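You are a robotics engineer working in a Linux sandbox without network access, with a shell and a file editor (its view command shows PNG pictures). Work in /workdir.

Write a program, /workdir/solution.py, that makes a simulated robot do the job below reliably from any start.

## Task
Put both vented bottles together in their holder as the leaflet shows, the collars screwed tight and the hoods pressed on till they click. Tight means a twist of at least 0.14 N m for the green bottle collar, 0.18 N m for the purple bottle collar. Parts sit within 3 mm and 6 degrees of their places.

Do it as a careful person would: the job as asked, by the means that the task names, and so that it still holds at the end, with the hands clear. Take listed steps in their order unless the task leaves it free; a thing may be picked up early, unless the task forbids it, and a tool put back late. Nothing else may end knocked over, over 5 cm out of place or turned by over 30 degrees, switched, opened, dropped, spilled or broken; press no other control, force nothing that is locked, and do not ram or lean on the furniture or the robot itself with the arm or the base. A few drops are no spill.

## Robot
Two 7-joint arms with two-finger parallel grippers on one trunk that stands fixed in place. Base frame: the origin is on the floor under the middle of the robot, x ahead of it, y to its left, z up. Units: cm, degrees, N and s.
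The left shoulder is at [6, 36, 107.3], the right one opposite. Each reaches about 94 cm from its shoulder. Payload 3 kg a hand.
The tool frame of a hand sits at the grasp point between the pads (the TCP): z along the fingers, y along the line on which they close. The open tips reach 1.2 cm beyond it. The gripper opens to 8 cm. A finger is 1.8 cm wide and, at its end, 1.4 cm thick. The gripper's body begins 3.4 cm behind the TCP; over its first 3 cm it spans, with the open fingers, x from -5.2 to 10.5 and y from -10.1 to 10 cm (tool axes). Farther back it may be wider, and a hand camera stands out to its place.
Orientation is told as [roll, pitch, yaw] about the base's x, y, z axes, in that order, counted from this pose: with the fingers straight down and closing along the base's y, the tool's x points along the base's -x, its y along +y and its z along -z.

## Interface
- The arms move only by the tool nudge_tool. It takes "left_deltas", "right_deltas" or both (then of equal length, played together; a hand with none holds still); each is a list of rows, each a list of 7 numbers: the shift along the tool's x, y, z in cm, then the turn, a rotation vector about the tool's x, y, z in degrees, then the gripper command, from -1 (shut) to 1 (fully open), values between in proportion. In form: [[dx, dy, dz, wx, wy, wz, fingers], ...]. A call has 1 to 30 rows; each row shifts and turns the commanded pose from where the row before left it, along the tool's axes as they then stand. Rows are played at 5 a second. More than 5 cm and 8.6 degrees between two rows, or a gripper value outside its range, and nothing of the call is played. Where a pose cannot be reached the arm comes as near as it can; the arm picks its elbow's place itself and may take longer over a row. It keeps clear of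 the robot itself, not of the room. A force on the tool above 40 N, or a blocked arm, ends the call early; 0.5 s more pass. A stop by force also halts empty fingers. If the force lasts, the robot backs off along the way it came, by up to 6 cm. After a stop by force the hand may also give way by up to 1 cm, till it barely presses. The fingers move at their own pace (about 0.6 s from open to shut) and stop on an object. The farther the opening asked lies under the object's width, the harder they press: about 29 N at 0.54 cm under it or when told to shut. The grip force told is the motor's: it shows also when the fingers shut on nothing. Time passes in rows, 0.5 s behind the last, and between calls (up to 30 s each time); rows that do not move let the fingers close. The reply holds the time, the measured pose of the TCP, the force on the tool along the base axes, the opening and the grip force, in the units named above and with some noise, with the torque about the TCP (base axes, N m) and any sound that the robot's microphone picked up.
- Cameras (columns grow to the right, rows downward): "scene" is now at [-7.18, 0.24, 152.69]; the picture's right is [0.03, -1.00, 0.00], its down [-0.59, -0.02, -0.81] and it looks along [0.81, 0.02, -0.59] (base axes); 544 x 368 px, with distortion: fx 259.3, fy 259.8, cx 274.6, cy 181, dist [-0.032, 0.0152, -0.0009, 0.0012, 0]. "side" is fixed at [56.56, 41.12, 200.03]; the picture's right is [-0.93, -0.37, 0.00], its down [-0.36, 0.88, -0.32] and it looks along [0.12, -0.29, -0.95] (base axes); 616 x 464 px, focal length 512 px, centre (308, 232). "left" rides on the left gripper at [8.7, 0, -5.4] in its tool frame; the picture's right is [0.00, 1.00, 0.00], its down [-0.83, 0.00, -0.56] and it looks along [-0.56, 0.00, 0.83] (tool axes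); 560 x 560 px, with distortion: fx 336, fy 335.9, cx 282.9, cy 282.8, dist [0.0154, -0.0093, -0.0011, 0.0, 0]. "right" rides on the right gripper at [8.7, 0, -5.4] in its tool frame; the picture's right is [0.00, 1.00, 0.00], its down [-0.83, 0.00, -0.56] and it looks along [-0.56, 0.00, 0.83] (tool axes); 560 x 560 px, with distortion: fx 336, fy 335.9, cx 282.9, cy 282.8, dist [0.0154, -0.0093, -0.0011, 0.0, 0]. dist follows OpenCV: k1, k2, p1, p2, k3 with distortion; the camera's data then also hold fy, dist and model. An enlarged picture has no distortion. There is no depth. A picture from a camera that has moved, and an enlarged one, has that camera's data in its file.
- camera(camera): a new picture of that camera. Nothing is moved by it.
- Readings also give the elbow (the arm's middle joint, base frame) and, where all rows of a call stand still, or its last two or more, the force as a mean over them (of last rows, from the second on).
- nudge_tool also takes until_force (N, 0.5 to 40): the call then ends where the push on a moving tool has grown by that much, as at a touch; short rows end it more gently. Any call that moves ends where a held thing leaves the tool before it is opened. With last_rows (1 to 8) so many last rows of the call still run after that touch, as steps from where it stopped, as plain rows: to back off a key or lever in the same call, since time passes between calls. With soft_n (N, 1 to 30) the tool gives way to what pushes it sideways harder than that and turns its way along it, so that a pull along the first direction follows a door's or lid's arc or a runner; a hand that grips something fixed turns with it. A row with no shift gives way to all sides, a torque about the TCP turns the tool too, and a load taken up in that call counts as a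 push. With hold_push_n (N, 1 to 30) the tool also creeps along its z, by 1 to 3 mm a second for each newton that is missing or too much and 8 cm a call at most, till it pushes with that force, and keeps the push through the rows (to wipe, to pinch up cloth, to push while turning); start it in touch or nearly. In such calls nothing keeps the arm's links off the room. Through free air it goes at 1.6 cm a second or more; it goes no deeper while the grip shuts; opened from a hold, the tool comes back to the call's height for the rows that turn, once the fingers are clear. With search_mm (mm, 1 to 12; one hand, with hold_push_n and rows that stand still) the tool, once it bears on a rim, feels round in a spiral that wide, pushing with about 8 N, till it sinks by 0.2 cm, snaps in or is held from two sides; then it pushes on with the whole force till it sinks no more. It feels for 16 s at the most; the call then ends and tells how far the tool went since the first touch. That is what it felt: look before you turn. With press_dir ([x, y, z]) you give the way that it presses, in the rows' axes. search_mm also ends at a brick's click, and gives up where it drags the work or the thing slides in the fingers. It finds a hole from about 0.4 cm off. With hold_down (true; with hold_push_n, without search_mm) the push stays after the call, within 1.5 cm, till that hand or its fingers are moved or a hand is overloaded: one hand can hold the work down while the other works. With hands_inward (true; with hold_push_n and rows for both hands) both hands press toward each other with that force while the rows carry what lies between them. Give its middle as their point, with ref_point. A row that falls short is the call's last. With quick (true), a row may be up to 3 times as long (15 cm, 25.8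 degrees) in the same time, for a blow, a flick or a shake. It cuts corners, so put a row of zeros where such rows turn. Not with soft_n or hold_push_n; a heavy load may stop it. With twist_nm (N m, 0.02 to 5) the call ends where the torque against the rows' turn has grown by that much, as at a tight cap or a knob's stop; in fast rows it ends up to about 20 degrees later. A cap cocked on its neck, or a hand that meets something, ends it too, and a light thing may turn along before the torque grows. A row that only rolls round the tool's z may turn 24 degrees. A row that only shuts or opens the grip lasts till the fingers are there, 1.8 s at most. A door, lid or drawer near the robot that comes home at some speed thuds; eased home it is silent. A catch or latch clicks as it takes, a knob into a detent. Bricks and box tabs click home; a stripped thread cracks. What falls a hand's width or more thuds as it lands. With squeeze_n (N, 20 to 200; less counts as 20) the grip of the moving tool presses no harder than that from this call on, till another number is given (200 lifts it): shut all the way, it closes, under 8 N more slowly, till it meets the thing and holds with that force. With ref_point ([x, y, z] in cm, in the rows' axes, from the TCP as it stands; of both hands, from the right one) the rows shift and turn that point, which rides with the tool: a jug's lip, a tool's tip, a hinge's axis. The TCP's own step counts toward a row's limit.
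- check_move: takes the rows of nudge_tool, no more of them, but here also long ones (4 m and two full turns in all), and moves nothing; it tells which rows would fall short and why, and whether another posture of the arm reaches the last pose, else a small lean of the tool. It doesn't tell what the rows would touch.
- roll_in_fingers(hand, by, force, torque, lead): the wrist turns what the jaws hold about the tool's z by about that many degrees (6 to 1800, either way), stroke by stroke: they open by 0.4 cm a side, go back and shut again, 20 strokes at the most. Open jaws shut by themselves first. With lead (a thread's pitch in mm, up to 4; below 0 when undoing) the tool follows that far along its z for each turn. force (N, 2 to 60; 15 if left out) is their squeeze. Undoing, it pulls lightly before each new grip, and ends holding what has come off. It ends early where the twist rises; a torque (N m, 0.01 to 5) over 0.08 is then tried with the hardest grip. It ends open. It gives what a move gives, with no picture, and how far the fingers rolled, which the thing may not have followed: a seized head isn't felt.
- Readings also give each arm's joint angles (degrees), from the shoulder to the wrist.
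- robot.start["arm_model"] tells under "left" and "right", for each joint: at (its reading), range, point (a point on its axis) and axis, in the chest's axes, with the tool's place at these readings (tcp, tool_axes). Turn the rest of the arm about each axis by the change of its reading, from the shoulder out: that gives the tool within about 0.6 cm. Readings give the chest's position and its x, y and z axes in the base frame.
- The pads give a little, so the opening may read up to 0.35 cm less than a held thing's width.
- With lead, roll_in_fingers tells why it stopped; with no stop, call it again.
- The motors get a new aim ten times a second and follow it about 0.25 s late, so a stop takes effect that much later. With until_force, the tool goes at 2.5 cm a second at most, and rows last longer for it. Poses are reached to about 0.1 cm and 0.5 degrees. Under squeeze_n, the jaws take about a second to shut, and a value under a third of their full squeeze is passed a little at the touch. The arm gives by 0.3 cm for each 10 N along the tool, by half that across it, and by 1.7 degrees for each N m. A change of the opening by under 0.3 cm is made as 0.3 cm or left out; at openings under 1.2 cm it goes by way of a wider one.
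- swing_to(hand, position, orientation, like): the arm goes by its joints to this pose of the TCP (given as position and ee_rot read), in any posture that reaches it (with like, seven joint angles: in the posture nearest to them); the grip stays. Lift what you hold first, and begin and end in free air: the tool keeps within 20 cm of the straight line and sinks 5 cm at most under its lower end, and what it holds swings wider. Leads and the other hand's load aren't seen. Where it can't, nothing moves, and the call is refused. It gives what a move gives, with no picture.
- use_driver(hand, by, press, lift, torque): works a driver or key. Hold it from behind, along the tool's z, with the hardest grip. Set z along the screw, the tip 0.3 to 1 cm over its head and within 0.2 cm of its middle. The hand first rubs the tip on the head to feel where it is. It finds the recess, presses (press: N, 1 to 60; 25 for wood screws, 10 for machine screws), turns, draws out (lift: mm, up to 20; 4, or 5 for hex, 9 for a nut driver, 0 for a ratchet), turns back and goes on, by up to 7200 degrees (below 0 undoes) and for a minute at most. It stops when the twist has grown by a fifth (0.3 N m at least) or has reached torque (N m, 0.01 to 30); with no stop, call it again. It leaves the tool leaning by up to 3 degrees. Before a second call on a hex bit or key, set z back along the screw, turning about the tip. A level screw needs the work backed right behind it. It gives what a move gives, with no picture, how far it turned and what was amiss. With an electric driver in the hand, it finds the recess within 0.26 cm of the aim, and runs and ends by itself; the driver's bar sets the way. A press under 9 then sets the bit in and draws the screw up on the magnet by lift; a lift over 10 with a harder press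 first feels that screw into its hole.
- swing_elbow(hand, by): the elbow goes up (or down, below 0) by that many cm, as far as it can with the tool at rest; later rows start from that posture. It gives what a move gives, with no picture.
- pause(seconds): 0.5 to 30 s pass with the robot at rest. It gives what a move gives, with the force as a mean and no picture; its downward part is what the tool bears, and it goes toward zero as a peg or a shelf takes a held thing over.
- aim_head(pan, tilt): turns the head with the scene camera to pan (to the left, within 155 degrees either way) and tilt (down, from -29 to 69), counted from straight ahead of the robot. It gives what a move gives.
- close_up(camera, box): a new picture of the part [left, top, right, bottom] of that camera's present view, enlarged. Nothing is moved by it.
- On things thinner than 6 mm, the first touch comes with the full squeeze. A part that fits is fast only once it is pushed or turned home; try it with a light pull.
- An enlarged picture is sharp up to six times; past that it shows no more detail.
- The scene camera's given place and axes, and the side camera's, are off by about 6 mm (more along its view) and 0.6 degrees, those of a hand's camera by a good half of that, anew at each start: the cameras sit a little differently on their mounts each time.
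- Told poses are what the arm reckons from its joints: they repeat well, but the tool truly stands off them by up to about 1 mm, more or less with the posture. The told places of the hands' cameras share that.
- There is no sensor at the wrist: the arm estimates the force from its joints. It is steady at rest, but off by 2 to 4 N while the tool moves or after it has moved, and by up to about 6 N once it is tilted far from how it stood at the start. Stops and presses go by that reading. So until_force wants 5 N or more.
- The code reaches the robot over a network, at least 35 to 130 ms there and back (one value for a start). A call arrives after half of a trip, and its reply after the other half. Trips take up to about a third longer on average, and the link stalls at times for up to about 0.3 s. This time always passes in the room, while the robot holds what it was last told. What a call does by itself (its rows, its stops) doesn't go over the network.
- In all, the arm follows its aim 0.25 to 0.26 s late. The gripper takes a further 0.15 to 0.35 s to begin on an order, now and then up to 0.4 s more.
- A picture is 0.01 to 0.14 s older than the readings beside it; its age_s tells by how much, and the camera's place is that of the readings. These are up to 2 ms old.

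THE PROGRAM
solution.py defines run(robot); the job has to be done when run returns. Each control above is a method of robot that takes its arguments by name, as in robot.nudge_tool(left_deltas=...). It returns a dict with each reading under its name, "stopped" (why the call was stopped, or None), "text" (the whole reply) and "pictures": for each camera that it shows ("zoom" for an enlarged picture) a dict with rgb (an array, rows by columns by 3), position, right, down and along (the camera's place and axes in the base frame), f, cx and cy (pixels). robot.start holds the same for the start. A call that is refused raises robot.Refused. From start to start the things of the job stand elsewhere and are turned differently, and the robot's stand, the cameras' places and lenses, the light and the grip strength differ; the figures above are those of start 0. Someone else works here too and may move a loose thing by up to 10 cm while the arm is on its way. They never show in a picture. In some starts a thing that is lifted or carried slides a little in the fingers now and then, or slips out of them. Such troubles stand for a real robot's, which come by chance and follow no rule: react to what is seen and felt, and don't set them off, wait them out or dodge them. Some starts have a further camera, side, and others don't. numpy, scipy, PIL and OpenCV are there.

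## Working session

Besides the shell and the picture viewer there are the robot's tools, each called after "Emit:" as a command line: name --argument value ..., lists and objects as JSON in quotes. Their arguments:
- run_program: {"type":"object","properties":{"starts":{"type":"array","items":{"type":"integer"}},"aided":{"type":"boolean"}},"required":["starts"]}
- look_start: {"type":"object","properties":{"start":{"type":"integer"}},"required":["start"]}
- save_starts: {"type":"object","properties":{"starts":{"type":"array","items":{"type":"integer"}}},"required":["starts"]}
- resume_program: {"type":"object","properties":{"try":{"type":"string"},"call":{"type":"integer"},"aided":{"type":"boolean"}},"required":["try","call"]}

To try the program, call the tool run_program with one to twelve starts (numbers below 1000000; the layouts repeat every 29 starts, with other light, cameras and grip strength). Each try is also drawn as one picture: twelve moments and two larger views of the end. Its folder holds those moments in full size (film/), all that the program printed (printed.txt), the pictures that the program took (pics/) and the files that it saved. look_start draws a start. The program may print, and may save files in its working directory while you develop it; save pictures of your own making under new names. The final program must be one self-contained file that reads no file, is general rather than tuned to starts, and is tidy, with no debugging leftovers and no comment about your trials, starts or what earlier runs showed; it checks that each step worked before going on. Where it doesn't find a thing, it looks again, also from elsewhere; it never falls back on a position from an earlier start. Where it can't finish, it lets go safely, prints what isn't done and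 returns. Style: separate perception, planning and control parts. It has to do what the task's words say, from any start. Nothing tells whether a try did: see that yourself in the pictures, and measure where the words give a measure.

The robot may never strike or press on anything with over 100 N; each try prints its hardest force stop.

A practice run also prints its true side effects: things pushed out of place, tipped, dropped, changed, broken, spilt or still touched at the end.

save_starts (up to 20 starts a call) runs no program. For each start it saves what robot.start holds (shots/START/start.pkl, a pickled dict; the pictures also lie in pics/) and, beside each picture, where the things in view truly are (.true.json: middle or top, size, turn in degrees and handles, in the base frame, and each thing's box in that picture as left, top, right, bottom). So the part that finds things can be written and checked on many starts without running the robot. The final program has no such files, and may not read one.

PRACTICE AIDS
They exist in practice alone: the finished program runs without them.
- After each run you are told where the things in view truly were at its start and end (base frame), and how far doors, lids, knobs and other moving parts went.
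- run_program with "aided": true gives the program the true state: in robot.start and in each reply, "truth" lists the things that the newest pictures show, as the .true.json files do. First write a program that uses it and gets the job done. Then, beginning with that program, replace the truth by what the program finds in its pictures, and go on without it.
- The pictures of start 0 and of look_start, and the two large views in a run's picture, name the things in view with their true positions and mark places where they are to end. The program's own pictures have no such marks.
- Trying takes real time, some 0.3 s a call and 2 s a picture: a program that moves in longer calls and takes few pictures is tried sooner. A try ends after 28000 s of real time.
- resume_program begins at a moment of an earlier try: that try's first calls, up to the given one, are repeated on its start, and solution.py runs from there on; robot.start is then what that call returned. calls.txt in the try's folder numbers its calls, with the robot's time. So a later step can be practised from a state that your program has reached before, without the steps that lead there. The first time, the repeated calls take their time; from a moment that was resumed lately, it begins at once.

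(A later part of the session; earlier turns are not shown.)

```bash
cd /workdir; wc -l src/*.py; ls runs/070_start213; sed -n 270,420p runs/070_start213/trace.txt | cut -c1-220
```

```text
    52 src/a_head.py
   370 src/b_model.py
   614 src/c_see.py
   434 src/d_plan.py
   621 src/e_act.py
  2091 total
calls.txt
film
film.png
looks.pkl
pics
printed.txt
solution.py
trace.txt
     see_seated purple collar False   q 0.00 0.1s
     see_stack True  q 0.60 0.1s
     see_seated purple collar False   q 0.00 0.1s
     see_stack True  q 0.68 0.0s
     sits purple teat True [ 0.38 -0.16 -0.26] tilt 1.8 q 0.86 0.0s
     see_seated purple teat True   q 0.86 0.1s
     see_stack True  q 0.71 0.0s
     sits green teat True [ 0.32  0.03 -0.22] tilt 0.6 q 0.76 0.0s
     see_seated green teat True   q 0.76 0.1s
156 r 7  [63.65, -23.13, 114.14] [  0. -10. -15.] F [-1.4, -0.9, 1.1] Tz -0.02 w 5.49 0.1 j 0 0 14 110 -5 60 31 
157 camera {'camera': 'right'}
158 r 7  [66.02, -31.14, 115.23] [-0. -5. 26.] F [-0.7, -3.3, 1.8] Tz 0.06 w 5.49 0.1 j -5 4 9 102 0 68 -21 
159 camera {'camera': 'right'}
     find_standing purple collar 0.72  q 0.00 0.1s
     find_standing purple hood 0.78  q 0.00 0.1s
     find_standing green collar 0.00  q 0.00 0.0s
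     find_standing green hood 0.00  q 0.00 0.0s
160 r 6  [73.37, -27.35, 112.11] [  0. -15. -11.] F [-3.8, -4.0, 2.9] Tz 0.12 w 5.49 0.2 j 0 14 8 96 -8 55 23 
161 camera {'camera': 'right'}
     see_again purple collar True  q 0.79 0.0s
162 r 11 {'until_force': 10} [77.63, -27.94, 96.11] [  0. -15. -10.] F [-0.9, -2.6, 2.7] Tz 0.1 w 5.49 0.1 j 0 30 8 97 -12 39 25 
163 camera {'camera': 'right'}
     see_again purple collar True  q 0.73 0.1s
164 r 3 {'until_force': 10} [77.54, -27.98, 93.4] [ -0. -15. -10.] F [-0.7, -2.5, 4.9] Tz 0.11 w 5.49 0.1 j 0 32 7 98 -14 36 26 
165 camera {'camera': 'right'}
     see_again purple collar False  q 0.00 0.0s
# Trouble: the purple collar has been moved
166 r 6  [77.58, -28.03, 112.21] [ -0. -15. -10.] F [-2.7, -2.0, 1.2] Tz 0.07 w 5.49 0.0 j 0 21 9 85 -9 58 21 
167 r 10  [63.77, 2.2, 114.26] [  0. -10. -15.] F [-1.0, -3.7, 0.9] Tz 0.12 w 5.49 0.0 j 22 21 16 81 -14 72 56 
168 r 1  [63.61, 2.42, 114.09] [  0. -10. -15.] F [-0.1, -3.6, 0.9] Tz 0.12 w 5.49 0.0 j 22 21 16 81 -14 72 56 
169 camera {'camera': 'right'}
170 r 7  [65.98, -5.63, 115.2] [ 0. -5. 25.] F [-1.2, -2.2, 0.0] Tz 0.01 w 5.49 0.0 j 10 18 19 84 -6 72 5 
171 camera {'camera': 'right'}
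     see_holder False  q 0.57 0.4s
     find_holder True  q 0.13 3.2s
     see_stack True  q 0.69 0.0s
     see_seated purple collar False   q 0.00 0.1s
     see_stack True  q 0.61 0.0s
     see_seated purple collar False   q 0.00 0.1s
     see_stack True  q 0.70 0.0s
     sits purple teat True [ 0.33 -0.13 -0.2 ] tilt 1.1 q 0.85 0.0s
     see_seated purple teat True   q 0.85 0.1s
     see_stack True  q 0.73 0.0s
     sits green teat True [ 0.26  0.03 -0.17] tilt 0.6 q 0.78 0.0s
     see_seated green teat True   q 0.78 0.1s
172 r 7  [63.63, -23.29, 114.19] [ -0. -10. -15.] F [-2.6, -1.0, 0.5] Tz 0.19 w 5.49 0.0 j 2 0 10 110 -5 61 31 
173 camera {'camera': 'right'}
174 r 7  [66.02, -31.27, 115.12] [ 0. -5. 25.] F [0.6, -1.5, 0.7] Tz -0.04 w 5.49 0.1 j -2 4 6 102 1 68 -21 
175 camera {'camera': 'right'}
     find_standing purple collar 0.74  q 0.00 0.1s
     find_standing purple hood 0.81  q 0.00 0.1s
     find_standing green collar 0.00  q 0.00 0.0s
     find_standing green hood 0.00  q 0.00 0.0s
176 r 8  [73.71, -26.16, 112.22] [ -0. -10. -26.] F [-0.4, -3.6, 0.5] Tz 0.0 w 5.49 0.0 j 6 18 4 88 -7 65 38 
177 camera {'camera': 'right'}
     see_again purple collar True  q 0.75 0.0s
178 r 12 {'until_force': 10} [77.76, -27.94, 96.17] [  0. -10. -25.] F [-1.7, -2.3, 2.8] Tz -0.01 w 5.49 0.1 j 2 32 5 90 -11 48 38 
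179 camera {'camera': 'right'}
     see_again purple collar True  q 0.83 0.1s
180 r 3 {'until_force': 10} [77.71, -27.94, 93.35] [  0. -10. -25.] F [-0.9, -5.0, 4.0] Tz 0.17 w 5.49 0.1 j 3 34 5 92 -11 45 39 
181 camera {'camera': 'right'}
     see_again purple collar True  q 0.75 0.1s
182 r 1 {'squeeze_n': 60} [77.72, -27.94, 93.34] [  0. -10. -25.] F [-0.4, -4.8, 2.6] Tz 0.13 w 4.25 39.4 j 3 34 5 92 -11 45 39 
183 r 2  [77.7, -27.97, 95.33] [  0. -10. -25.] F [-1.7, -2.3, -2.0] Tz -0.08 w 4.25 39.9 j 3 32 5 91 -11 47 38 
184 r 12  [70.88, -6.03, 113.51] [ -1. -11.  25.] F [0.8, -3.8, 0.5] Tz -0.02 w 4.25 40.1 j 10 23 17 81 -9 65 5 
185 camera {'camera': 'right'}
     see_held purple collar True  q 0.80 0.1s
     see_stack True  q 0.67 0.0s
186 r 4  [70.91, -6.22, 109.41] [  0. -11.  25.] F [-0.3, -3.2, 1.1] Tz 0.1 w 4.25 40.0 j 10 23 17 86 -8 59 4 
187 camera {'camera': 'right'}
     see_held purple collar True  q 0.86 0.1s
     see_stack True  q 0.69 0.0s
188 r 1  [70.9, -6.22, 109.4] [  0. -11.  25.] F [0.1, -3.1, 0.4] Tz 0.11 w 4.25 40.2 j 9 23 17 87 -7 59 3 
189 r 5 {'until_force': 8} [70.89, -6.27, 105.2] [  0. -12.  25.] F [-0.2, -3.2, 2.9] Tz 0.15 w 4.25 40.1 j 10 25 17 91 -8 53 4 
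190 r 7 {'until_force': 6} [70.96, -6.28, 103.55] [  0. -12.  25.] F [-0.8, -2.7, 6.8] Tz 0.05 w 4.25 40.0 j 10 26 17 92 -9 51 4 
     lower short 0.02 q 0.69 0.0s
191 r 1  [70.95, -6.29, 103.56] [  0. -12.  25.] F [-0.4, -2.6, 2.7] Tz 0.05 w 5.55 0.0 j 10 25 17 92 -8 51 4 
192 r 2  [70.94, -6.25, 106.26] [  0. -11.  25.] F [-1.1, -3.1, 0.0] Tz 0.14 w 5.55 0.1 j 10 24 17 90 -8 54 4 
193 r 1  [70.93, -6.24, 106.55] [  0. -12.  25.] F [-0.8, -3.1, 0.0] Tz 0.0 w 5.55 0.1 j 10 24 17 90 -8 55 4 
194 camera {'camera': 'right'}
     see_stack True  q 0.77 0.0s
     sits purple collar True [ 0.04  0.03 -0.03] tilt 0.8 q 0.81 0.0s
     see_seated purple collar True   q 0.81 0.1s
# plan left 20 turn 45 lean 0 15 0.0
195 r 5  [70.89, -6.15, 112.29] [-0.  0. 45.] F [-0.2, -5.1, 1.4] Tz 0.0 w 5.55 0.0 j 11 32 19 65 -10 83 -15 
196 camera {'camera': 'right'}
     see_collar True   q 0.73 0.1s
197 r 6 {'until_force': 10} [71.18, -6.09, 105.48] [ 0.  0. 45.] F [-0.8, -2.8, 2.1] Tz 0.05 w 5.55 0.1 j 10 33 19 74 -10 73 -14 
198 camera {'camera': 'right'}
     see_collar True   q 0.85 0.1s
199 r 2 {'until_force': 10} [71.19, -6.19, 105.58] [ 0.  0. 45.] F [-1.6, -3.1, 0.9] Tz -0.03 w 5.55 0.0 j 10 33 19 74 -10 73 -15 
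200 camera {'camera': 'right'}
     see_collar True   q 0.85 0.1s
201 r 3 {'until_force': 10} [71.06, -6.14, 103.32] [-0.  0. 45.] F [-0.3, -3.1, 2.0] Tz 0.22 w 5.55 0.1 j 11 33 18 77 -11 70 -14 
202 camera {'camera': 'right'}
     see_collar True   q 0.82 0.1s
203 check_move every row is in reach
204 l 18  [65.66, -8.16, 99.24] [  0. -69.  20.] F [1.0, 3.8, 0.6] Tz -0.43 w 6.85 0.1 j -77 -78 101 101 12 24 75 
205 l 4 {'until_force': 8} [70.46, -6.47, 99.32] [  0. -69.  20.] F [1.7, 2.9, -0.9] Tz -0.27 w 6.85 0.0 j -84 -78 102 95 12 22 73 
206 l 1 {'squeeze_n': 40} [70.48, -6.43, 99.35] [ -1. -69.  21.] F [1.6, 1.8, -0.8] Tz -0.19 w 4.22 38.8 j -84 -78 102 95 12 22 73 
207 r 1  [71.09, -6.13, 103.34] [-0.  0. 45.] F [0.8, -1.8, -0.4] Tz 0.02 w 5.55 0.0 j 11 33 18 77 -11 70 -14 
208 r 1  [71.09, -6.13, 103.34] [-0.  0. 45.] F [0.8, -1.7, -0.4] Tz 0.02 w 5.55 0.0 j 11 33 18 77 -11 70 -14 
209 r 1 {'squeeze_n': 22} [71.04, -6.12, 103.34] [-0. -0. 45.] F [-0.4, -0.2, 0.0] Tz -0.08 w 4.28 18.9 j 10 33 18 77 -11 70 -14 
210 r 6 {'twist_nm': 0.45} [71.05, -6.11, 103.31] [-0. -0. 30.] F [-0.2, -0.5, 4.3] Tz 0.17 w 4.28 19.6 j 12 33 16 78 -9 69 0 
211 r 1  [71.05, -6.1, 103.31] [-0. -0. 30.] F [-0.3, -2.5, 0.7] Tz 0.13 w 5.49 0.0 j 12 33 16 78 -9 69 0 
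212 r 2  [71.19, -6.12, 103.21] [-0.  0. 45.] F [-1.4, -3.2, 0.2] Tz 0.03 w 5.49 0.0 j 11 34 18 77 -11 70 -14 
213 r 1  [71.04, -6.12, 103.3] [-0. -0. 45.] F [0.3, -3.9, -0.2] Tz 0.08 w 5.49 0.1 j 11 33 18 78 -11 69 -14 
214 r 1 {'squeeze_n': 22} [71.01, -6.12, 103.31] [-0. -0. 45.] F [1.6, -3.3, 0.4] Tz 0.11 w 4.34 19.2 j 11 33 18 78 -11 69 -14 
215 r 6 {'twist_nm': 0.45} [71.01, -6.14, 103.29] [-0. -0. 30.] F [0.5, -1.6, 2.9] Tz 0.06 w 4.34 19.7 j 12 33 16 78 -9 69 0 
216 r 1  [71.12, -6.15, 103.15] [-0. -0. 30.] F [0.7, -2.1, 1.6] Tz 0.02 w 5.55 0.1 j 12 33 16 78 -9 69 0 
217 r 2  [71.04, -6.21, 103.35] [-0.  0. 46.] F [0.8, -2.7, 0.3] Tz -0.04 w 5.55 0.1 j 11 33 18 77 -11 70 -15 
218 r 1 {'squeeze_n': 22} [71.02, -6.11, 103.36] [-0.  0. 46.] F [0.3, -3.3, 1.1] Tz 0.11 w 4.31 19.0 j 11 33 18 77 -11 70 -15 
219 r 6 {'twist_nm': 0.45} [71.03, -6.09, 103.34] [-1.  0. 30.] F [-0.1, -3.1, 2.3] Tz -0.09 w 4.31 19.6 j 13 33 15 77 -9 70 0 
220 r 1  [71.0, -6.14, 103.13] [-1.  0. 30.] F [-2.0, -3.1, -0.5] Tz -0.04 w 5.52 0.1 j 13 33 15 78 -9 70 0 
221 r 2  [71.12, -6.08, 103.44] [-1.  0. 46.] F [-0.8, -4.0, 1.6] Tz 0.13 w 5.52 0.0 j 11 33 18 77 -11 70 -15 
222 r 1 {'squeeze_n': 22} [71.09, -6.08, 103.44] [-1.  0. 46.] F [-0.2, -2.5, 0.4] Tz 0.05 w 4.28 18.9 j 11 33 18 77 -11 70 -15 
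223 r 6 {'twist_nm': 0.45} [71.11, -6.07, 103.42] [-1.  0. 30.] F [-1.1, -2.1, 5.0] Tz 0.13 w 4.28 19.3 j 13 33 15 77 -9 70 0 
224 r 1  [71.11, -6.07, 103.41] [-1.  0. 30.] F [-0.8, -2.7, 1.0] Tz 0.13 w 5.49 0.1 j 13 33 15 77 -9 70 0 
225 r 2  [71.09, -6.18, 103.15] [-0. -0. 45.] F [0.8, -4.9, 0.2] Tz 0.09 w 5.49 0.0 j 11 33 18 78 -10 70 -15 
226 r 1  [71.1, -6.17, 103.37] [-0.  0. 45.] F [-0.7, -3.5, -1.5] Tz 0.03 w 5.49 0.0 j 11 33 18 77 -10 70 -15 
227 r 1 {'squeeze_n': 22} [71.06, -6.09, 103.38] [-0.  0. 45.] F [-1.0, -2.8, -0.9] Tz 0.14 w 4.34 18.8 j 11 33 18 77 -10 70 -15 
228 r 6 {'twist_nm': 0.45} [71.1, -6.08, 103.36] [-0.  0. 30.] F [-1.6, -2.7, 3.9] Tz -0.02 w 4.34 19.0 j 13 33 15 77 -9 70 0 
229 r 1  [71.09, -6.08, 103.36] [-0.  0. 30.] F [0.7, -2.6, -0.1] Tz -0.04 w 5.52 0.0 j 13 33 15 77 -9 70 0 
230 r 2  [71.11, -6.21, 103.2] [-0.  0. 46.] F [-1.3, -3.3, 1.2] Tz 0.06 w 5.52 0.1 j 11 33 17 77 -10 70 -15 
231 r 1  [71.11, -6.11, 103.28] [-0.  0. 45.] F [-0.5, -3.5, 1.6] Tz -0.02 w 5.52 0.1 j 11 33 17 77 -10 70 -15 
232 r 1 {'squeeze_n': 22} [71.1, -6.07, 103.28] [-1. -0. 45.] F [-1.5, -2.5, 1.0] Tz -0.05 w 4.31 19.0 j 11 33 17 77 -10 70 -14 
233 r 6 {'twist_nm': 0.45} [71.09, -6.1, 103.26] [-1. -0. 30.] F [-1.0, -3.0, 2.7] Tz -0.01 w 4.31 19.4 j 13 33 15 78 -9 69 0 
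234 r 1  [71.08, -6.08, 103.16] [-1. -0. 30.] F [-0.2, -3.3, 1.3] Tz 0.1 w 5.52 0.0 j 13 33 15 78 -9 69 0 
235 r 2  [71.07, -6.19, 103.29] [-0.  0. 46.] F [-0.8, -2.5, 0.2] Tz -0.07 w 5.52 0.1 j 11 33 17 77 -10 70 -15 
236 r 1 {'squeeze_n': 22} [71.08, -6.11, 103.31] [-0.  0. 45.] F [-1.6, -2.8, 1.0] Tz -0.1 w 4.28 19.7 j 11 33 17 77 -10 70 -15 
237 r 6 {'twist_nm': 0.45} [71.04, -6.13, 103.29] [-0.  0. 30.] F [-1.7, -2.6, 0.8] Tz 0.04 w 4.28 18.9 j 13 33 15 77 -9 70 0 
238 r 1  [71.06, -6.16, 103.17] [-0.  0. 30.] F [-0.2, -2.8, -1.2] Tz 0.0 w 5.49 0.0 j 13 33 15 77 -9 70 0 
239 r 2  [71.15, -6.12, 103.4] [-0.  0. 45.] F [-0.7, -3.1, -0.1] Tz 0.02 w 5.49 0.1 j 11 33 17 77 -10 70 -15 
240 r 1 {'squeeze_n': 22} [71.11, -6.12, 103.37] [-0.  0. 45.] F [-1.1, -1.2, 0.2] Tz 0.05 w 4.34 19.6 j 11 33 17 77 -10 70 -15 
241 r 6 {'twist_nm': 0.45} [71.12, -6.1, 103.35] [-1.  0. 30.] F [-1.9, -0.9, 5.0] Tz 0.04 w 4.31 19.5 j 13 33 14 77 -9 70 0 
242 r 1  [71.13, -6.18, 103.17] [-1.  0. 30.] F [-0.8, -1.1, 1.7] Tz 0.11 w 5.52 0.0 j 13 33 14 77 -9 70 0 
243 r 2  [71.09, -6.14, 103.34] [-1.  0. 46.] F [-0.7, -4.0, 1.0] Tz 0.04 w 5.52 0.0 j 12 33 17 77 -10 70 -15 
244 r 1 {'squeeze_n': 22} [71.07, -6.11, 103.36] [-1.  0. 46.] F [-1.2, -3.6, 0.7] Tz 0.01 w 4.34 19.0 j 12 33 17 77 -10 70 -15 
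245 r 6 {'twist_nm': 0.45} [71.07, -6.11, 103.35] [-1. -0. 30.] F [0.7, -2.1, 2.1] Tz -0.1 w 4.34 19.0 j 13 33 14 78 -9 69 0 
246 r 1  [71.08, -6.11, 103.23] [-0.  0. 30.] F [1.3, -2.1, 0.2] Tz 0.13 w 5.52 0.0 j 13 33 14 77 -9 70 0 
247 r 2  [71.14, -6.1, 103.3] [-1. -0. 46.] F [-1.4, -3.4, 0.4] Tz -0.06 w 5.52 0.0 j 12 33 17 77 -10 69 -15 
248 r 1 {'squeeze_n': 22} [71.11, -6.07, 103.3] [-1. -0. 46.] F [-1.5, -3.0, 0.6] Tz 0.03 w 4.28 19.2 j 12 33 17 77 -10 69 -15 
249 r 6 {'twist_nm': 0.45} [71.1, -6.07, 103.28] [-1. -0. 30.] F [0.4, -4.4, 4.5] Tz 0.02 w 4.28 18.7 j 14 33 14 77 -9 69 0 
250 r 1  [71.07, -6.1, 103.13] [-0. -0. 30.] F [-0.7, -3.6, 1.4] Tz 0.16 w 5.49 0.2 j 13 33 14 78 -9 69 -1 
251 r 2  [71.17, -6.14, 103.29] [-0.  0. 45.] F [-1.4, -3.2, 0.5] Tz 0.08 w 5.49 0.2 j 12 33 17 77 -10 70 -15 
252 r 1 {'squeeze_n': 22} [71.08, -6.13, 103.36] [-0.  0. 45.] F [0.1, -1.6, 0.3] Tz 0.04 w 4.31 19.6 j 12 33 17 77 -10 70 -15 
253 r 6 {'twist_nm': 0.45} [71.09, -6.12, 103.34] [-0. -0. 30.] F [-2.5, -1.7, 4.9] Tz 0.17 w 4.31 19.4 j 13 33 14 77 -8 69 -1 
254 r 1  [71.13, -6.1, 103.2] [-0. -0. 30.] F [-0.3, -1.7, 1.7] Tz 0.03 w 5.52 0.0 j 14 33 14 77 -8 69 -1 
255 r 2  [71.1, -6.19, 103.33] [-1.  0. 45.] F [-1.5, -1.9, 0.2] Tz -0.06 w 5.52 0.2 j 12 33 16 77 -10 70 -15 
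256 r 1 {'squeeze_n': 22} [71.05, -6.13, 103.34] [-1.  0. 45.] F [-2.4, -1.6, 0.6] Tz -0.06 w 4.34 18.7 j 12 33 16 77 -10 70 -15 
257 r 6 {'twist_nm': 0.45} [71.04, -6.12, 103.32] [-1.  0. 30.] F [0.6, -2.3, 3.8] Tz -0.07 w 4.34 18.8 j 14 33 14 77 -9 70 -1 
```

```bash
cd /workdir; cat src/a_head.py src/b_model.py
```

```text
"""Assembles two vented baby bottles in their twin holder.

Perception fits models of the parts to pictures from the hand cameras.
Planning picks hand attitudes that are in reach and clear of everything seen.
Control carries out the leaflet's steps and checks each before the next.
Units: cm, degrees, N; base frame unless said otherwise.
"""
import copy
from collections import Counter, namedtuple
from contextlib import contextmanager, suppress
from itertools import pairwise, product
from operator import itemgetter

import cv2
import numpy as np
from scipy import ndimage
from scipy.spatial.transform import Rotation

AHEAD = np.array([1.0, 0.0, 0.0])
UP = np.array([0.0, 0.0, 1.0])


def unit(v):
    return v / (np.linalg.norm(v, axis=-1, keepdims=True) + 1e-12)


def turned(rotvec):
    """Rotation matrix of a rotation vector in radians."""
    return Rotation.from_rotvec(rotvec).as_matrix()


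def yawed(degrees):
    return turned(np.radians(degrees) * UP)


def angle_between(a, b):
    return float(np.degrees(np.arccos(np.clip(unit(a) @ unit(b), -1, 1))))


def bearing(v):
    return float(np.degrees(np.arctan2(v[1], v[0])))


def swing(a, b):
    """The least rotation that turns direction a into direction b."""
    return turned(unit(np.cross(a, b + [1e-7, 2e-7, 0])) * np.radians(angle_between(a, b)))


class Trouble(Exception):
    """Something did not go as planned."""


# ----------------------------------------------------------------------------
# What the parts and the hand look like
# ----------------------------------------------------------------------------

COUNTER = 91.0
RACK_FLOOR = 0.4
VENT_ON_POST = 1.3
CUP_FLOOR = 0.8
CUP_APART = 10.35
CUP_WIDTH = 5.96
CUP_HOLD = np.array([CUP_APART / 2, 0.0, 2.6])

# A collar turns at least this many degrees till it is tight, and sinks this far.
THREAD = 540
SCREWED_DOWN = 0.5

# The share of its width that a part keeps in the grip; the soft teat's follows the opening.
SQUASH = {"bottle": 0.97, "vent": 0.975, "collar": 1.0, "hood": 1.0}

# The tilts at which a part that has fallen comes to rest, the likeliest first,
# and the tilt from which it falls back onto its foot.
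FALLEN = {"bottle": (90,), "vent": (80,), "teat": (112, 95, 15), "collar": (90, 180, 160, 15),
          "hood": (100, 88, 180, 162, 140, 15)}
RIGHTS_ITSELF = {"bottle": 12, "vent": -1, "teat": 35, "collar": 35, "hood": 28}

# How far aside, too high and askew a part may look and still count as in its place.
SEATED = {"bottle": (0.45, 0.3, 6), "vent": (0.45, 0.3, 6), "teat": (0.45, 0.35, 8),
          "collar": (1.0, 0.75, 10), "hood": (0.6, 0.6, 8)}

# Hue, its half width, and the saturations at which likeness rises and falls.
PAINTS = {
    "tan": (34, 7, (0.22, 0.36, 1.0, 1.1)),
    "blue": (213, 8, (0.36, 0.48, 1.0, 1.1)),
    "slate": (208, 10, (0.11, 0.18, 0.34, 0.44)),
    "green": (119, 14, (0.27, 0.40, 1.0, 1.1)),
    "purple": (260, 12, (0.30, 0.42, 1.0, 1.1)),
    "green band": (122, 16, (0.10, 0.28, 1.0, 1.1)),
    "purple band": (258, 14, (0.12, 0.28, 1.0, 1.1)),
    "pale green": (118, 18, (0.07, 0.15, 0.34, 0.48)),
    "pale purple": (260, 14, (0.09, 0.17, 0.36, 0.48)),
}


def block(x, y, z):
    """The eight corners of a box given by three ranges."""
    return np.array([[a, b, c] for a in x for b in y for c in z], float)


# The middle of the pads in tool axes.
PAD = np.array([0.0, 0.0, 0.3])

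# One finger in tool axes, y counted from its pad, with a margin all round.
FINGER_BLOCKS = [block((-1.0, 1.0), (-0.08, 1.55), (-0.7, 1.3)),
                 np.vstack([block((-1.05, 1.05), (0.3, 1.9), (-0.7, -0.3)),
                            block((-1.3, 1.3), (0.9, 3.5), (-3.6, -2.6))])]


class Piece:
    """A solid of revolution: a closed line of (radius, height) points round an upright axis."""

    CELL = 0.02

    def __init__(self, profile, at=(0.0, 0.0)):
        self.profile = np.array(profile, float)
        self.at = np.array([*at, 0.0])
        self.radius, self.height = self.profile.max(0)
        self.low = self.profile[:, 1].min()
        self.levels = np.linspace(0, self.height, 60)
        line = np.linspace(self.profile[:-1], self.profile[1:], 20).reshape(-1, 2)
        self.girths = [line[line[:, 1] > level - 0.7, 0].max() for level in self.levels]
        cells = (self.profile + [0, 0.2]) / self.CELL
        self.solid = np.zeros((int(cells[:, 1].max()) + 12, int(cells[:, 0].max()) + 12), np.uint8)
        cv2.fillPoly(self.solid, [np.round(cells * 8).astype(np.int32)], 1, shift=3)
        self.solid = cv2.erode(self.solid, np.ones((5, 5), np.uint8), borderType=cv2.BORDER_REPLICATE)

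    def holds(self, points):
        """Which points, in the part's axes, lie inside the material."""
        q = points - self.at
        column = np.minimum(np.hypot(q[..., 0], q[..., 1]) / self.CELL + 0.5, self.solid.shape[1] - 1)
        row = np.clip((q[..., 2] + 0.2) / self.CELL + 0.5, 0, self.solid.shape[0] - 1)
        return self.solid[row.astype(int), column.astype(int)] > 0

    def hides(self, points, eye):
        """Which points the eye can't see for this piece."""
        way = unit(eye - points)
        to_middle = self.at + UP * (self.low + self.height) / 2 - points
        reach = np.hypot(self.radius, (self.height - self.low) / 2)
        nearest = np.sum(to_middle * way, -1)
        chord = reach ** 2 - np.sum(to_middle ** 2, -1) + nearest ** 2
        half = np.sqrt(np.maximum(chord, 0))
        first = np.maximum(nearest - half, 0.05)
        last = np.minimum(nearest + half, np.linalg.norm(eye - points, axis=-1))
        tried = last > first
        steps = first[tried, None] + (last - first)[tried, None] * np.linspace(0, 1, 72)
        hidden = np.zeros(len(points), bool)
        hidden[tried] = self.holds(points[tried, None] + steps[..., None] * way[tried, None]).any(1)
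        return hidden

    def edges(self, eye, spacing):
        """Points on rings and side lines: place, tangent, rank (2 contour, 1 crease, 0 neither), profile index."""
        found = []
        to_eye = eye - self.at
        facing, distance = np.arctan2(to_eye[1], to_eye[0]), np.hypot(*to_eye[:2])
        count = len(self.profile)
        for i, (r, z) in enumerate(self.profile):
            if r < 0.1:
                continue
            before, after = self.profile[i] - self.profile[i - 1], self.profile[(i + 1) % count] - self.profile[i]
            a = facing + np.linspace(0, 2 * np.pi, max(10, int(2 * np.pi * r / spacing)), endpoint=False)
            ring = np.stack([r * np.cos(a), r * np.sin(a), np.full_like(a, z)], -1)
            along = np.stack([-np.sin(a), np.cos(a), 0 * a], -1)
            sight = np.stack([distance * np.cos(a - facing) - r, np.full_like(a, to_eye[2] - z)], -1)
            contour = (sight @ (before[::-1] * [1, -1])) * (sight @ (after[::-1] * [1, -1])) < 0
            rank = np.where(contour, 2, angle_between(before, after) > 42)
            found.append((ring, along, rank, np.full(len(a), float(i))))
            if abs(after[1]) < 0.3:
                continue
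            slope = after[0] / after[1]
            cosine = (r + slope * (to_eye[2] - z)) / max(distance, 1e-6)
            if abs(cosine) < 1:
                n = max(2, int(np.linalg.norm(after) / spacing))
                share = (np.arange(n) + 0.5) / n
                for a in facing + np.arccos(cosine) * np.array([1, -1]):
                    spread = np.array([[np.cos(a), np.sin(a), 0], [0, 0, 1]])
                    found.append(((self.profile[i] + share[:, None] * after) @ spread,
                                  np.tile(unit(after @ spread), (n, 1)), np.full(n, 2), i + share))
        points, along, rank, index = (np.concatenate(column) for column in zip(*found))
        return points + self.at, along, rank, index

    def hulls(self):
        """Sets of points whose convex hulls make up the piece."""
        a = np.linspace(0, 2 * np.pi, 48, endpoint=False)
        r, z = self.profile[:, :1], self.profile[:, 1:]
        rings = np.stack([r * np.cos(a), r * np.sin(a), z + 0 * a], -1) + self.at
        return np.concatenate([rings, np.roll(rings, 1, 0)], 1)


class Plate:
    """A flat rectangle with round corners."""

    def __init__(self, length, width, corner, height, inset=0.0):
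        self.core = np.array([length / 2 - corner, width / 2 - corner])
        self.corner, self.height, self.inset, self.radius = corner, height, inset, width / 2

    def border(self, spacing):
        """Points round the foot of the plate and the outward directions there."""
        points, outward = [], []
        for quarter, signs in enumerate([(1, 1), (-1, 1), (-1, -1), (1, -1)]):
            a = (quarter + np.linspace(0, 1, 2 + int(1.6 * self.corner / spacing))) * np.pi / 2
            arc = np.stack([np.cos(a), np.sin(a)], -1)
            length = 2 * self.core[quarter % 2]
            run = np.arange(spacing, length, spacing)[:, None] * [-arc[-1, 1], arc[-1, 0]]
            bend = self.core * signs + self.corner * arc
            points += [bend, bend[-1] + run]
            outward += [arc, np.tile(arc[-1], (len(run), 1))]
        return (np.pad(np.vstack(v), ((0, 0), (0, 1))) for v in (points, outward))

    def beyond(self, points):
        """How far points lie outside the border, seen from above; inside is negative."""
        q = np.abs(points[..., :2]) - self.core
        return np.linalg.norm(np.maximum(q, 0), axis=-1) + np.minimum(q.max(-1), 0) - self.corner

    def hides(self, points, eye):
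        """Which points on the plate the eye can't see for a rim of the plate's height."""
        share = (self.height - points[:, 2]) / np.maximum(eye[2] - points[:, 2], 0.1)
        rim_high = points + share[:, None] * (eye - points)
        return (share > 0) & (self.beyond(points) < -0.5) & (self.beyond(rim_high) > -0.4)

    def edges(self, eye, spacing):
        points, outward = self.border(2 * spacing)
        far = np.sum((eye - points) * outward, -1) < 0
        points = np.where(far[:, None], points + self.height * UP, points - self.inset * outward)
        return points, np.cross(UP, outward), np.zeros(len(far), int), -1.0 - far

    def hulls(self):
        points, outward = self.border(1.0)
        return np.vstack([points - self.inset * outward, points + self.height * UP])[None]


class Shape:
    """A kind of thing: its pieces and paint.

    mark is the height and radius of the painted bulk. band names the two profile
    points between which alone a clear bottle is painted.
    """

    def __init__(self, pieces, paint, mark, band=None):
        self.pieces, self.paint, self.mark, self.band = pieces, paint, mark, band
        self.radius = max(p.radius for p in pieces)
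        self.height = max(p.height for p in pieces)


class Body:
    """A thing of a known shape: where the middle of its foot is and how it is turned."""

    def __init__(self, shape, place, axes=None):
        self.shape = shape
        self.place = np.array(place, float)
        self.axes = np.eye(3) if axes is None else np.array(axes, float)

    @property
    def axis(self):
        return unit(self.axes[:, 2])

    @property
    def tilt(self):
        return angle_between(self.axis, UP)

    @property
    def toppled(self):
        return self.tilt > 30

    @property
    def middle(self):
        """The middle of the painted bulk, which pictures pin down best."""
        return self.at(self.shape.mark[0])

    def at(self, height):
        """The point on the axis at this height above the foot."""
        return self.place + height * self.axis

    def local(self, points):
        return (points - self.place) @ np.linalg.inv(self.axes).T

    def world(self, points):
        return self.place + points @ self.axes.T

    def hull(self):
        """Points round the body's first piece."""
        return self.world(self.shape.pieces[0].hulls()[:, :48].reshape(-1, 3))

    def beyond(self, point):
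        """How far a point lies outside the plate on which this body stands."""
        return self.shape.pieces[0].beyond(self.local(point))

    def carried(self, source, target):
        """This body after the motion that takes the pose source to the pose target."""
        turn = Rotation.from_matrix(target.axes @ source.axes.T).as_matrix()
        return Body(self.shape, target.place + turn @ (self.place - source.place), turn @ self.axes)

    def swung(self, turn, pivot):
        return Body(self.shape, pivot + turn @ (self.place - pivot), turn @ self.axes)

    def reshaped(self, shape, across=UP, share=1.0):
        """A round body of this shape in the same place, squashed along across to this share of its width."""
        squash = np.eye(3) - (1 - share) * np.outer(across, across)
        return Body(shape, self.place, squash @ swing(UP, self.axis))

    def hides(self, points, eye):
        points, eye = self.local(points), self.local(eye)
        return np.any([piece.hides(points, eye) for piece in self.shape.pieces], 0)


def shifted(body, shift):
    return Body(body.shape, body.place + shift, body.axes)


def bottle_shape(neck, height, colour):
    body = neck + 0.6
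    profile = [(0, 0), (body - 0.2, 0), (body, 0.2), (body + 0.03, height - 3.83), (body + 0.04, height - 3.13),
               (neck, height - 1.9), (neck, height), (0, height)]
    return Shape([Piece(profile)], colour + " band", (height - 4.0, body), band=(3, 4))


def vent_shape(neck, length, tube):
    """The vent, with its tube or, where that is hidden, without."""
    knob = neck - 1.05
    stem = [(0, 0), (0.38, 0), (0.38, length - 2.4)] if tube else [(0, length - 2.4)]
    head = [(neck - 0.72, length - 2.4), (neck - 0.38, length - 1.9), (neck - 0.38, length - 1.5), (neck, length - 1.5),
            (neck, length - 1.3), (knob, length - 1.3), (knob, length - 0.25), (knob - 0.2, length), (0, length)]
    return Shape([Piece(stem + head)], "blue", (length - 1.3, neck))


def teat_shape(neck):
    profile = [(0, 0), (neck, 0), (neck, 0.25), (neck - 0.55, 0.25), (neck - 0.55, 1.5), (neck - 0.85, 2.0),
               (0.6, 2.5), (0.52, 3.0), (0.62, 3.5), (0.5, 3.9), (0, 4.1)]
    return Shape([Piece(profile)], "tan", (1.2, neck))


def collar_shape(neck, colour):
    profile = [(neck + 0.15, 0), (neck + 0.5, 0), (neck + 0.5, 1.6), (neck + 0.15, 1.6), (neck + 0.15, 2.1),
               (neck + 0.05, 2.2), (neck - 0.46, 2.2), (neck - 0.46, 1.6), (neck + 0.1, 1.55)]
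    return Shape([Piece(profile)], colour, (1.2, neck + 0.5))


def hood_shape(neck, colour):
    profile = [(0, 0), (neck + 0.48, 0), (neck + 0.48, 2.17), (neck - 0.21, 4.16), (neck - 0.61, 4.46), (0, 4.46)]
    return Shape([Piece(profile)], "pale " + colour, (2.2, neck + 0.5))


def holder_shape():
    cups = [Piece([(bore, CUP_FLOOR + 0.05), (bore + 0.58, CUP_FLOOR + 0.05), (bore + 0.58, 3.59), (bore + 0.19, 3.64),
                   (bore, 3.2)], at=(along, 0)) for bore, along in ((2.9, -CUP_APART / 2), (2.4, CUP_APART / 2))]
    return Shape([Plate(18.95, 8.32, 2.6, 0.75, 0.05), *cups], "tan", (1.8, 6.0))


HOLDER = holder_shape()


def rack_shape(post_at, post_height):
    post = Piece([(0, RACK_FLOOR), (0.82, RACK_FLOOR), (0.82, post_height), (0, post_height)], at=post_at)
    return Shape([Plate(24.95, 17.0, 1.5, 1.15, 0.2), post], "slate", (0.5, 9.0))


class Part:
    """One part of a kit and how it is handled.

    A grip is a height above the part's foot and the part's width there. hold and width are
    the grip in use: the first, or another where a fallen part can't be taken by that.
    seat is the height of its foot above the bottle's when set on, and clear how far it
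    has to rise from there to be free. body is where it was last seen, sureness how
    clearly it was found there, home where it was last taken from and taken with which pose.
    tried holds the poses chosen for taking it so far.
    """

    def __init__(self, kit, kind, shape, grips, seat, clear, held_shape=None):
        self.kit, self.kind, self.shape, self.held_shape = kit, kind, shape, held_shape or shape
        self.grips, self.seat, self.clear = grips, seat, clear
        self.hold, self.width = grips[0]
        self.name = f"{kit.colour} {kind}"
        self.body = self.home = self.taken = None
        self.sureness = 0.0
        self.placed = self.fastened = False
        self.turned = 0.0
        self.tried = []

    @property
    def needs_fastening(self):
        return self.kind in ("collar", "hood")

    @property
    def done(self):
        return self.placed and (self.fastened or not self.needs_fastening)

    def mislay(self):
        """Forgets where the part is and how it was gripped."""
        self.body, self.placed, self.fastened = None, False, False
        self.hold, self.width = self.grips[0]


class Kit:
    """The parts of one bottle, in the leaflet's order, and their rack."""

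    def __init__(self, colour, neck, height, tight, cup, post_at):
        self.colour, self.tight, self.cup = colour, tight, np.array([cup, 0, CUP_FLOOR])
        length = height - 1.9
        self.bottle = Part(self, "bottle", bottle_shape(neck, height, colour),
                           [(height - 0.7, 2 * neck), (height / 2, 2 * neck + 1.2)], 0.0, 2.9)
        self.vent = Part(self, "vent", vent_shape(neck, length, False),
                         [(length + 0.1, 2 * neck - 2.1), (length - 3.8, 0.76), (length - 5.8, 0.76)],
                         3.4, height - 3.4, vent_shape(neck, length, True))
        self.teat = Part(self, "teat", teat_shape(neck), [(1.65, 2 * neck - 1.1), (0.15, 2 * neck)], height + 0.2, 1.3)
        self.collar = Part(self, "collar", collar_shape(neck, colour), [(1.85, 2 * neck + 1.0)], height - 0.7, 4.8)
        self.hood = Part(self, "hood", hood_shape(neck, colour), [(1.8, 2 * neck + 0.96)], height + 0.5, 3.6)
        self.parts = [self.bottle, self.vent, self.teat, self.collar, self.hood]
        self.rack_shape = rack_shape(post_at, height - 3.4)
        self.rack = None
        self.tried = []

    def turning_point(self):
        """Where the pads hold the collar to turn it, with the palm just clear of the teat."""
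        return self.bottle.body.at(self.bottle.shape.height + 0.85)


def make_kits():
    """The short bottle comes first at each step, since the tall one would stand in the hand's way."""
    return [Kit("purple", 1.7, 10.5, 0.18, cup=CUP_APART / 2, post_at=(8.5, 4.5)),
            Kit("green", 2.2, 13.5, 0.14, cup=-CUP_APART / 2, post_at=(-8.5, 4.5))]
```

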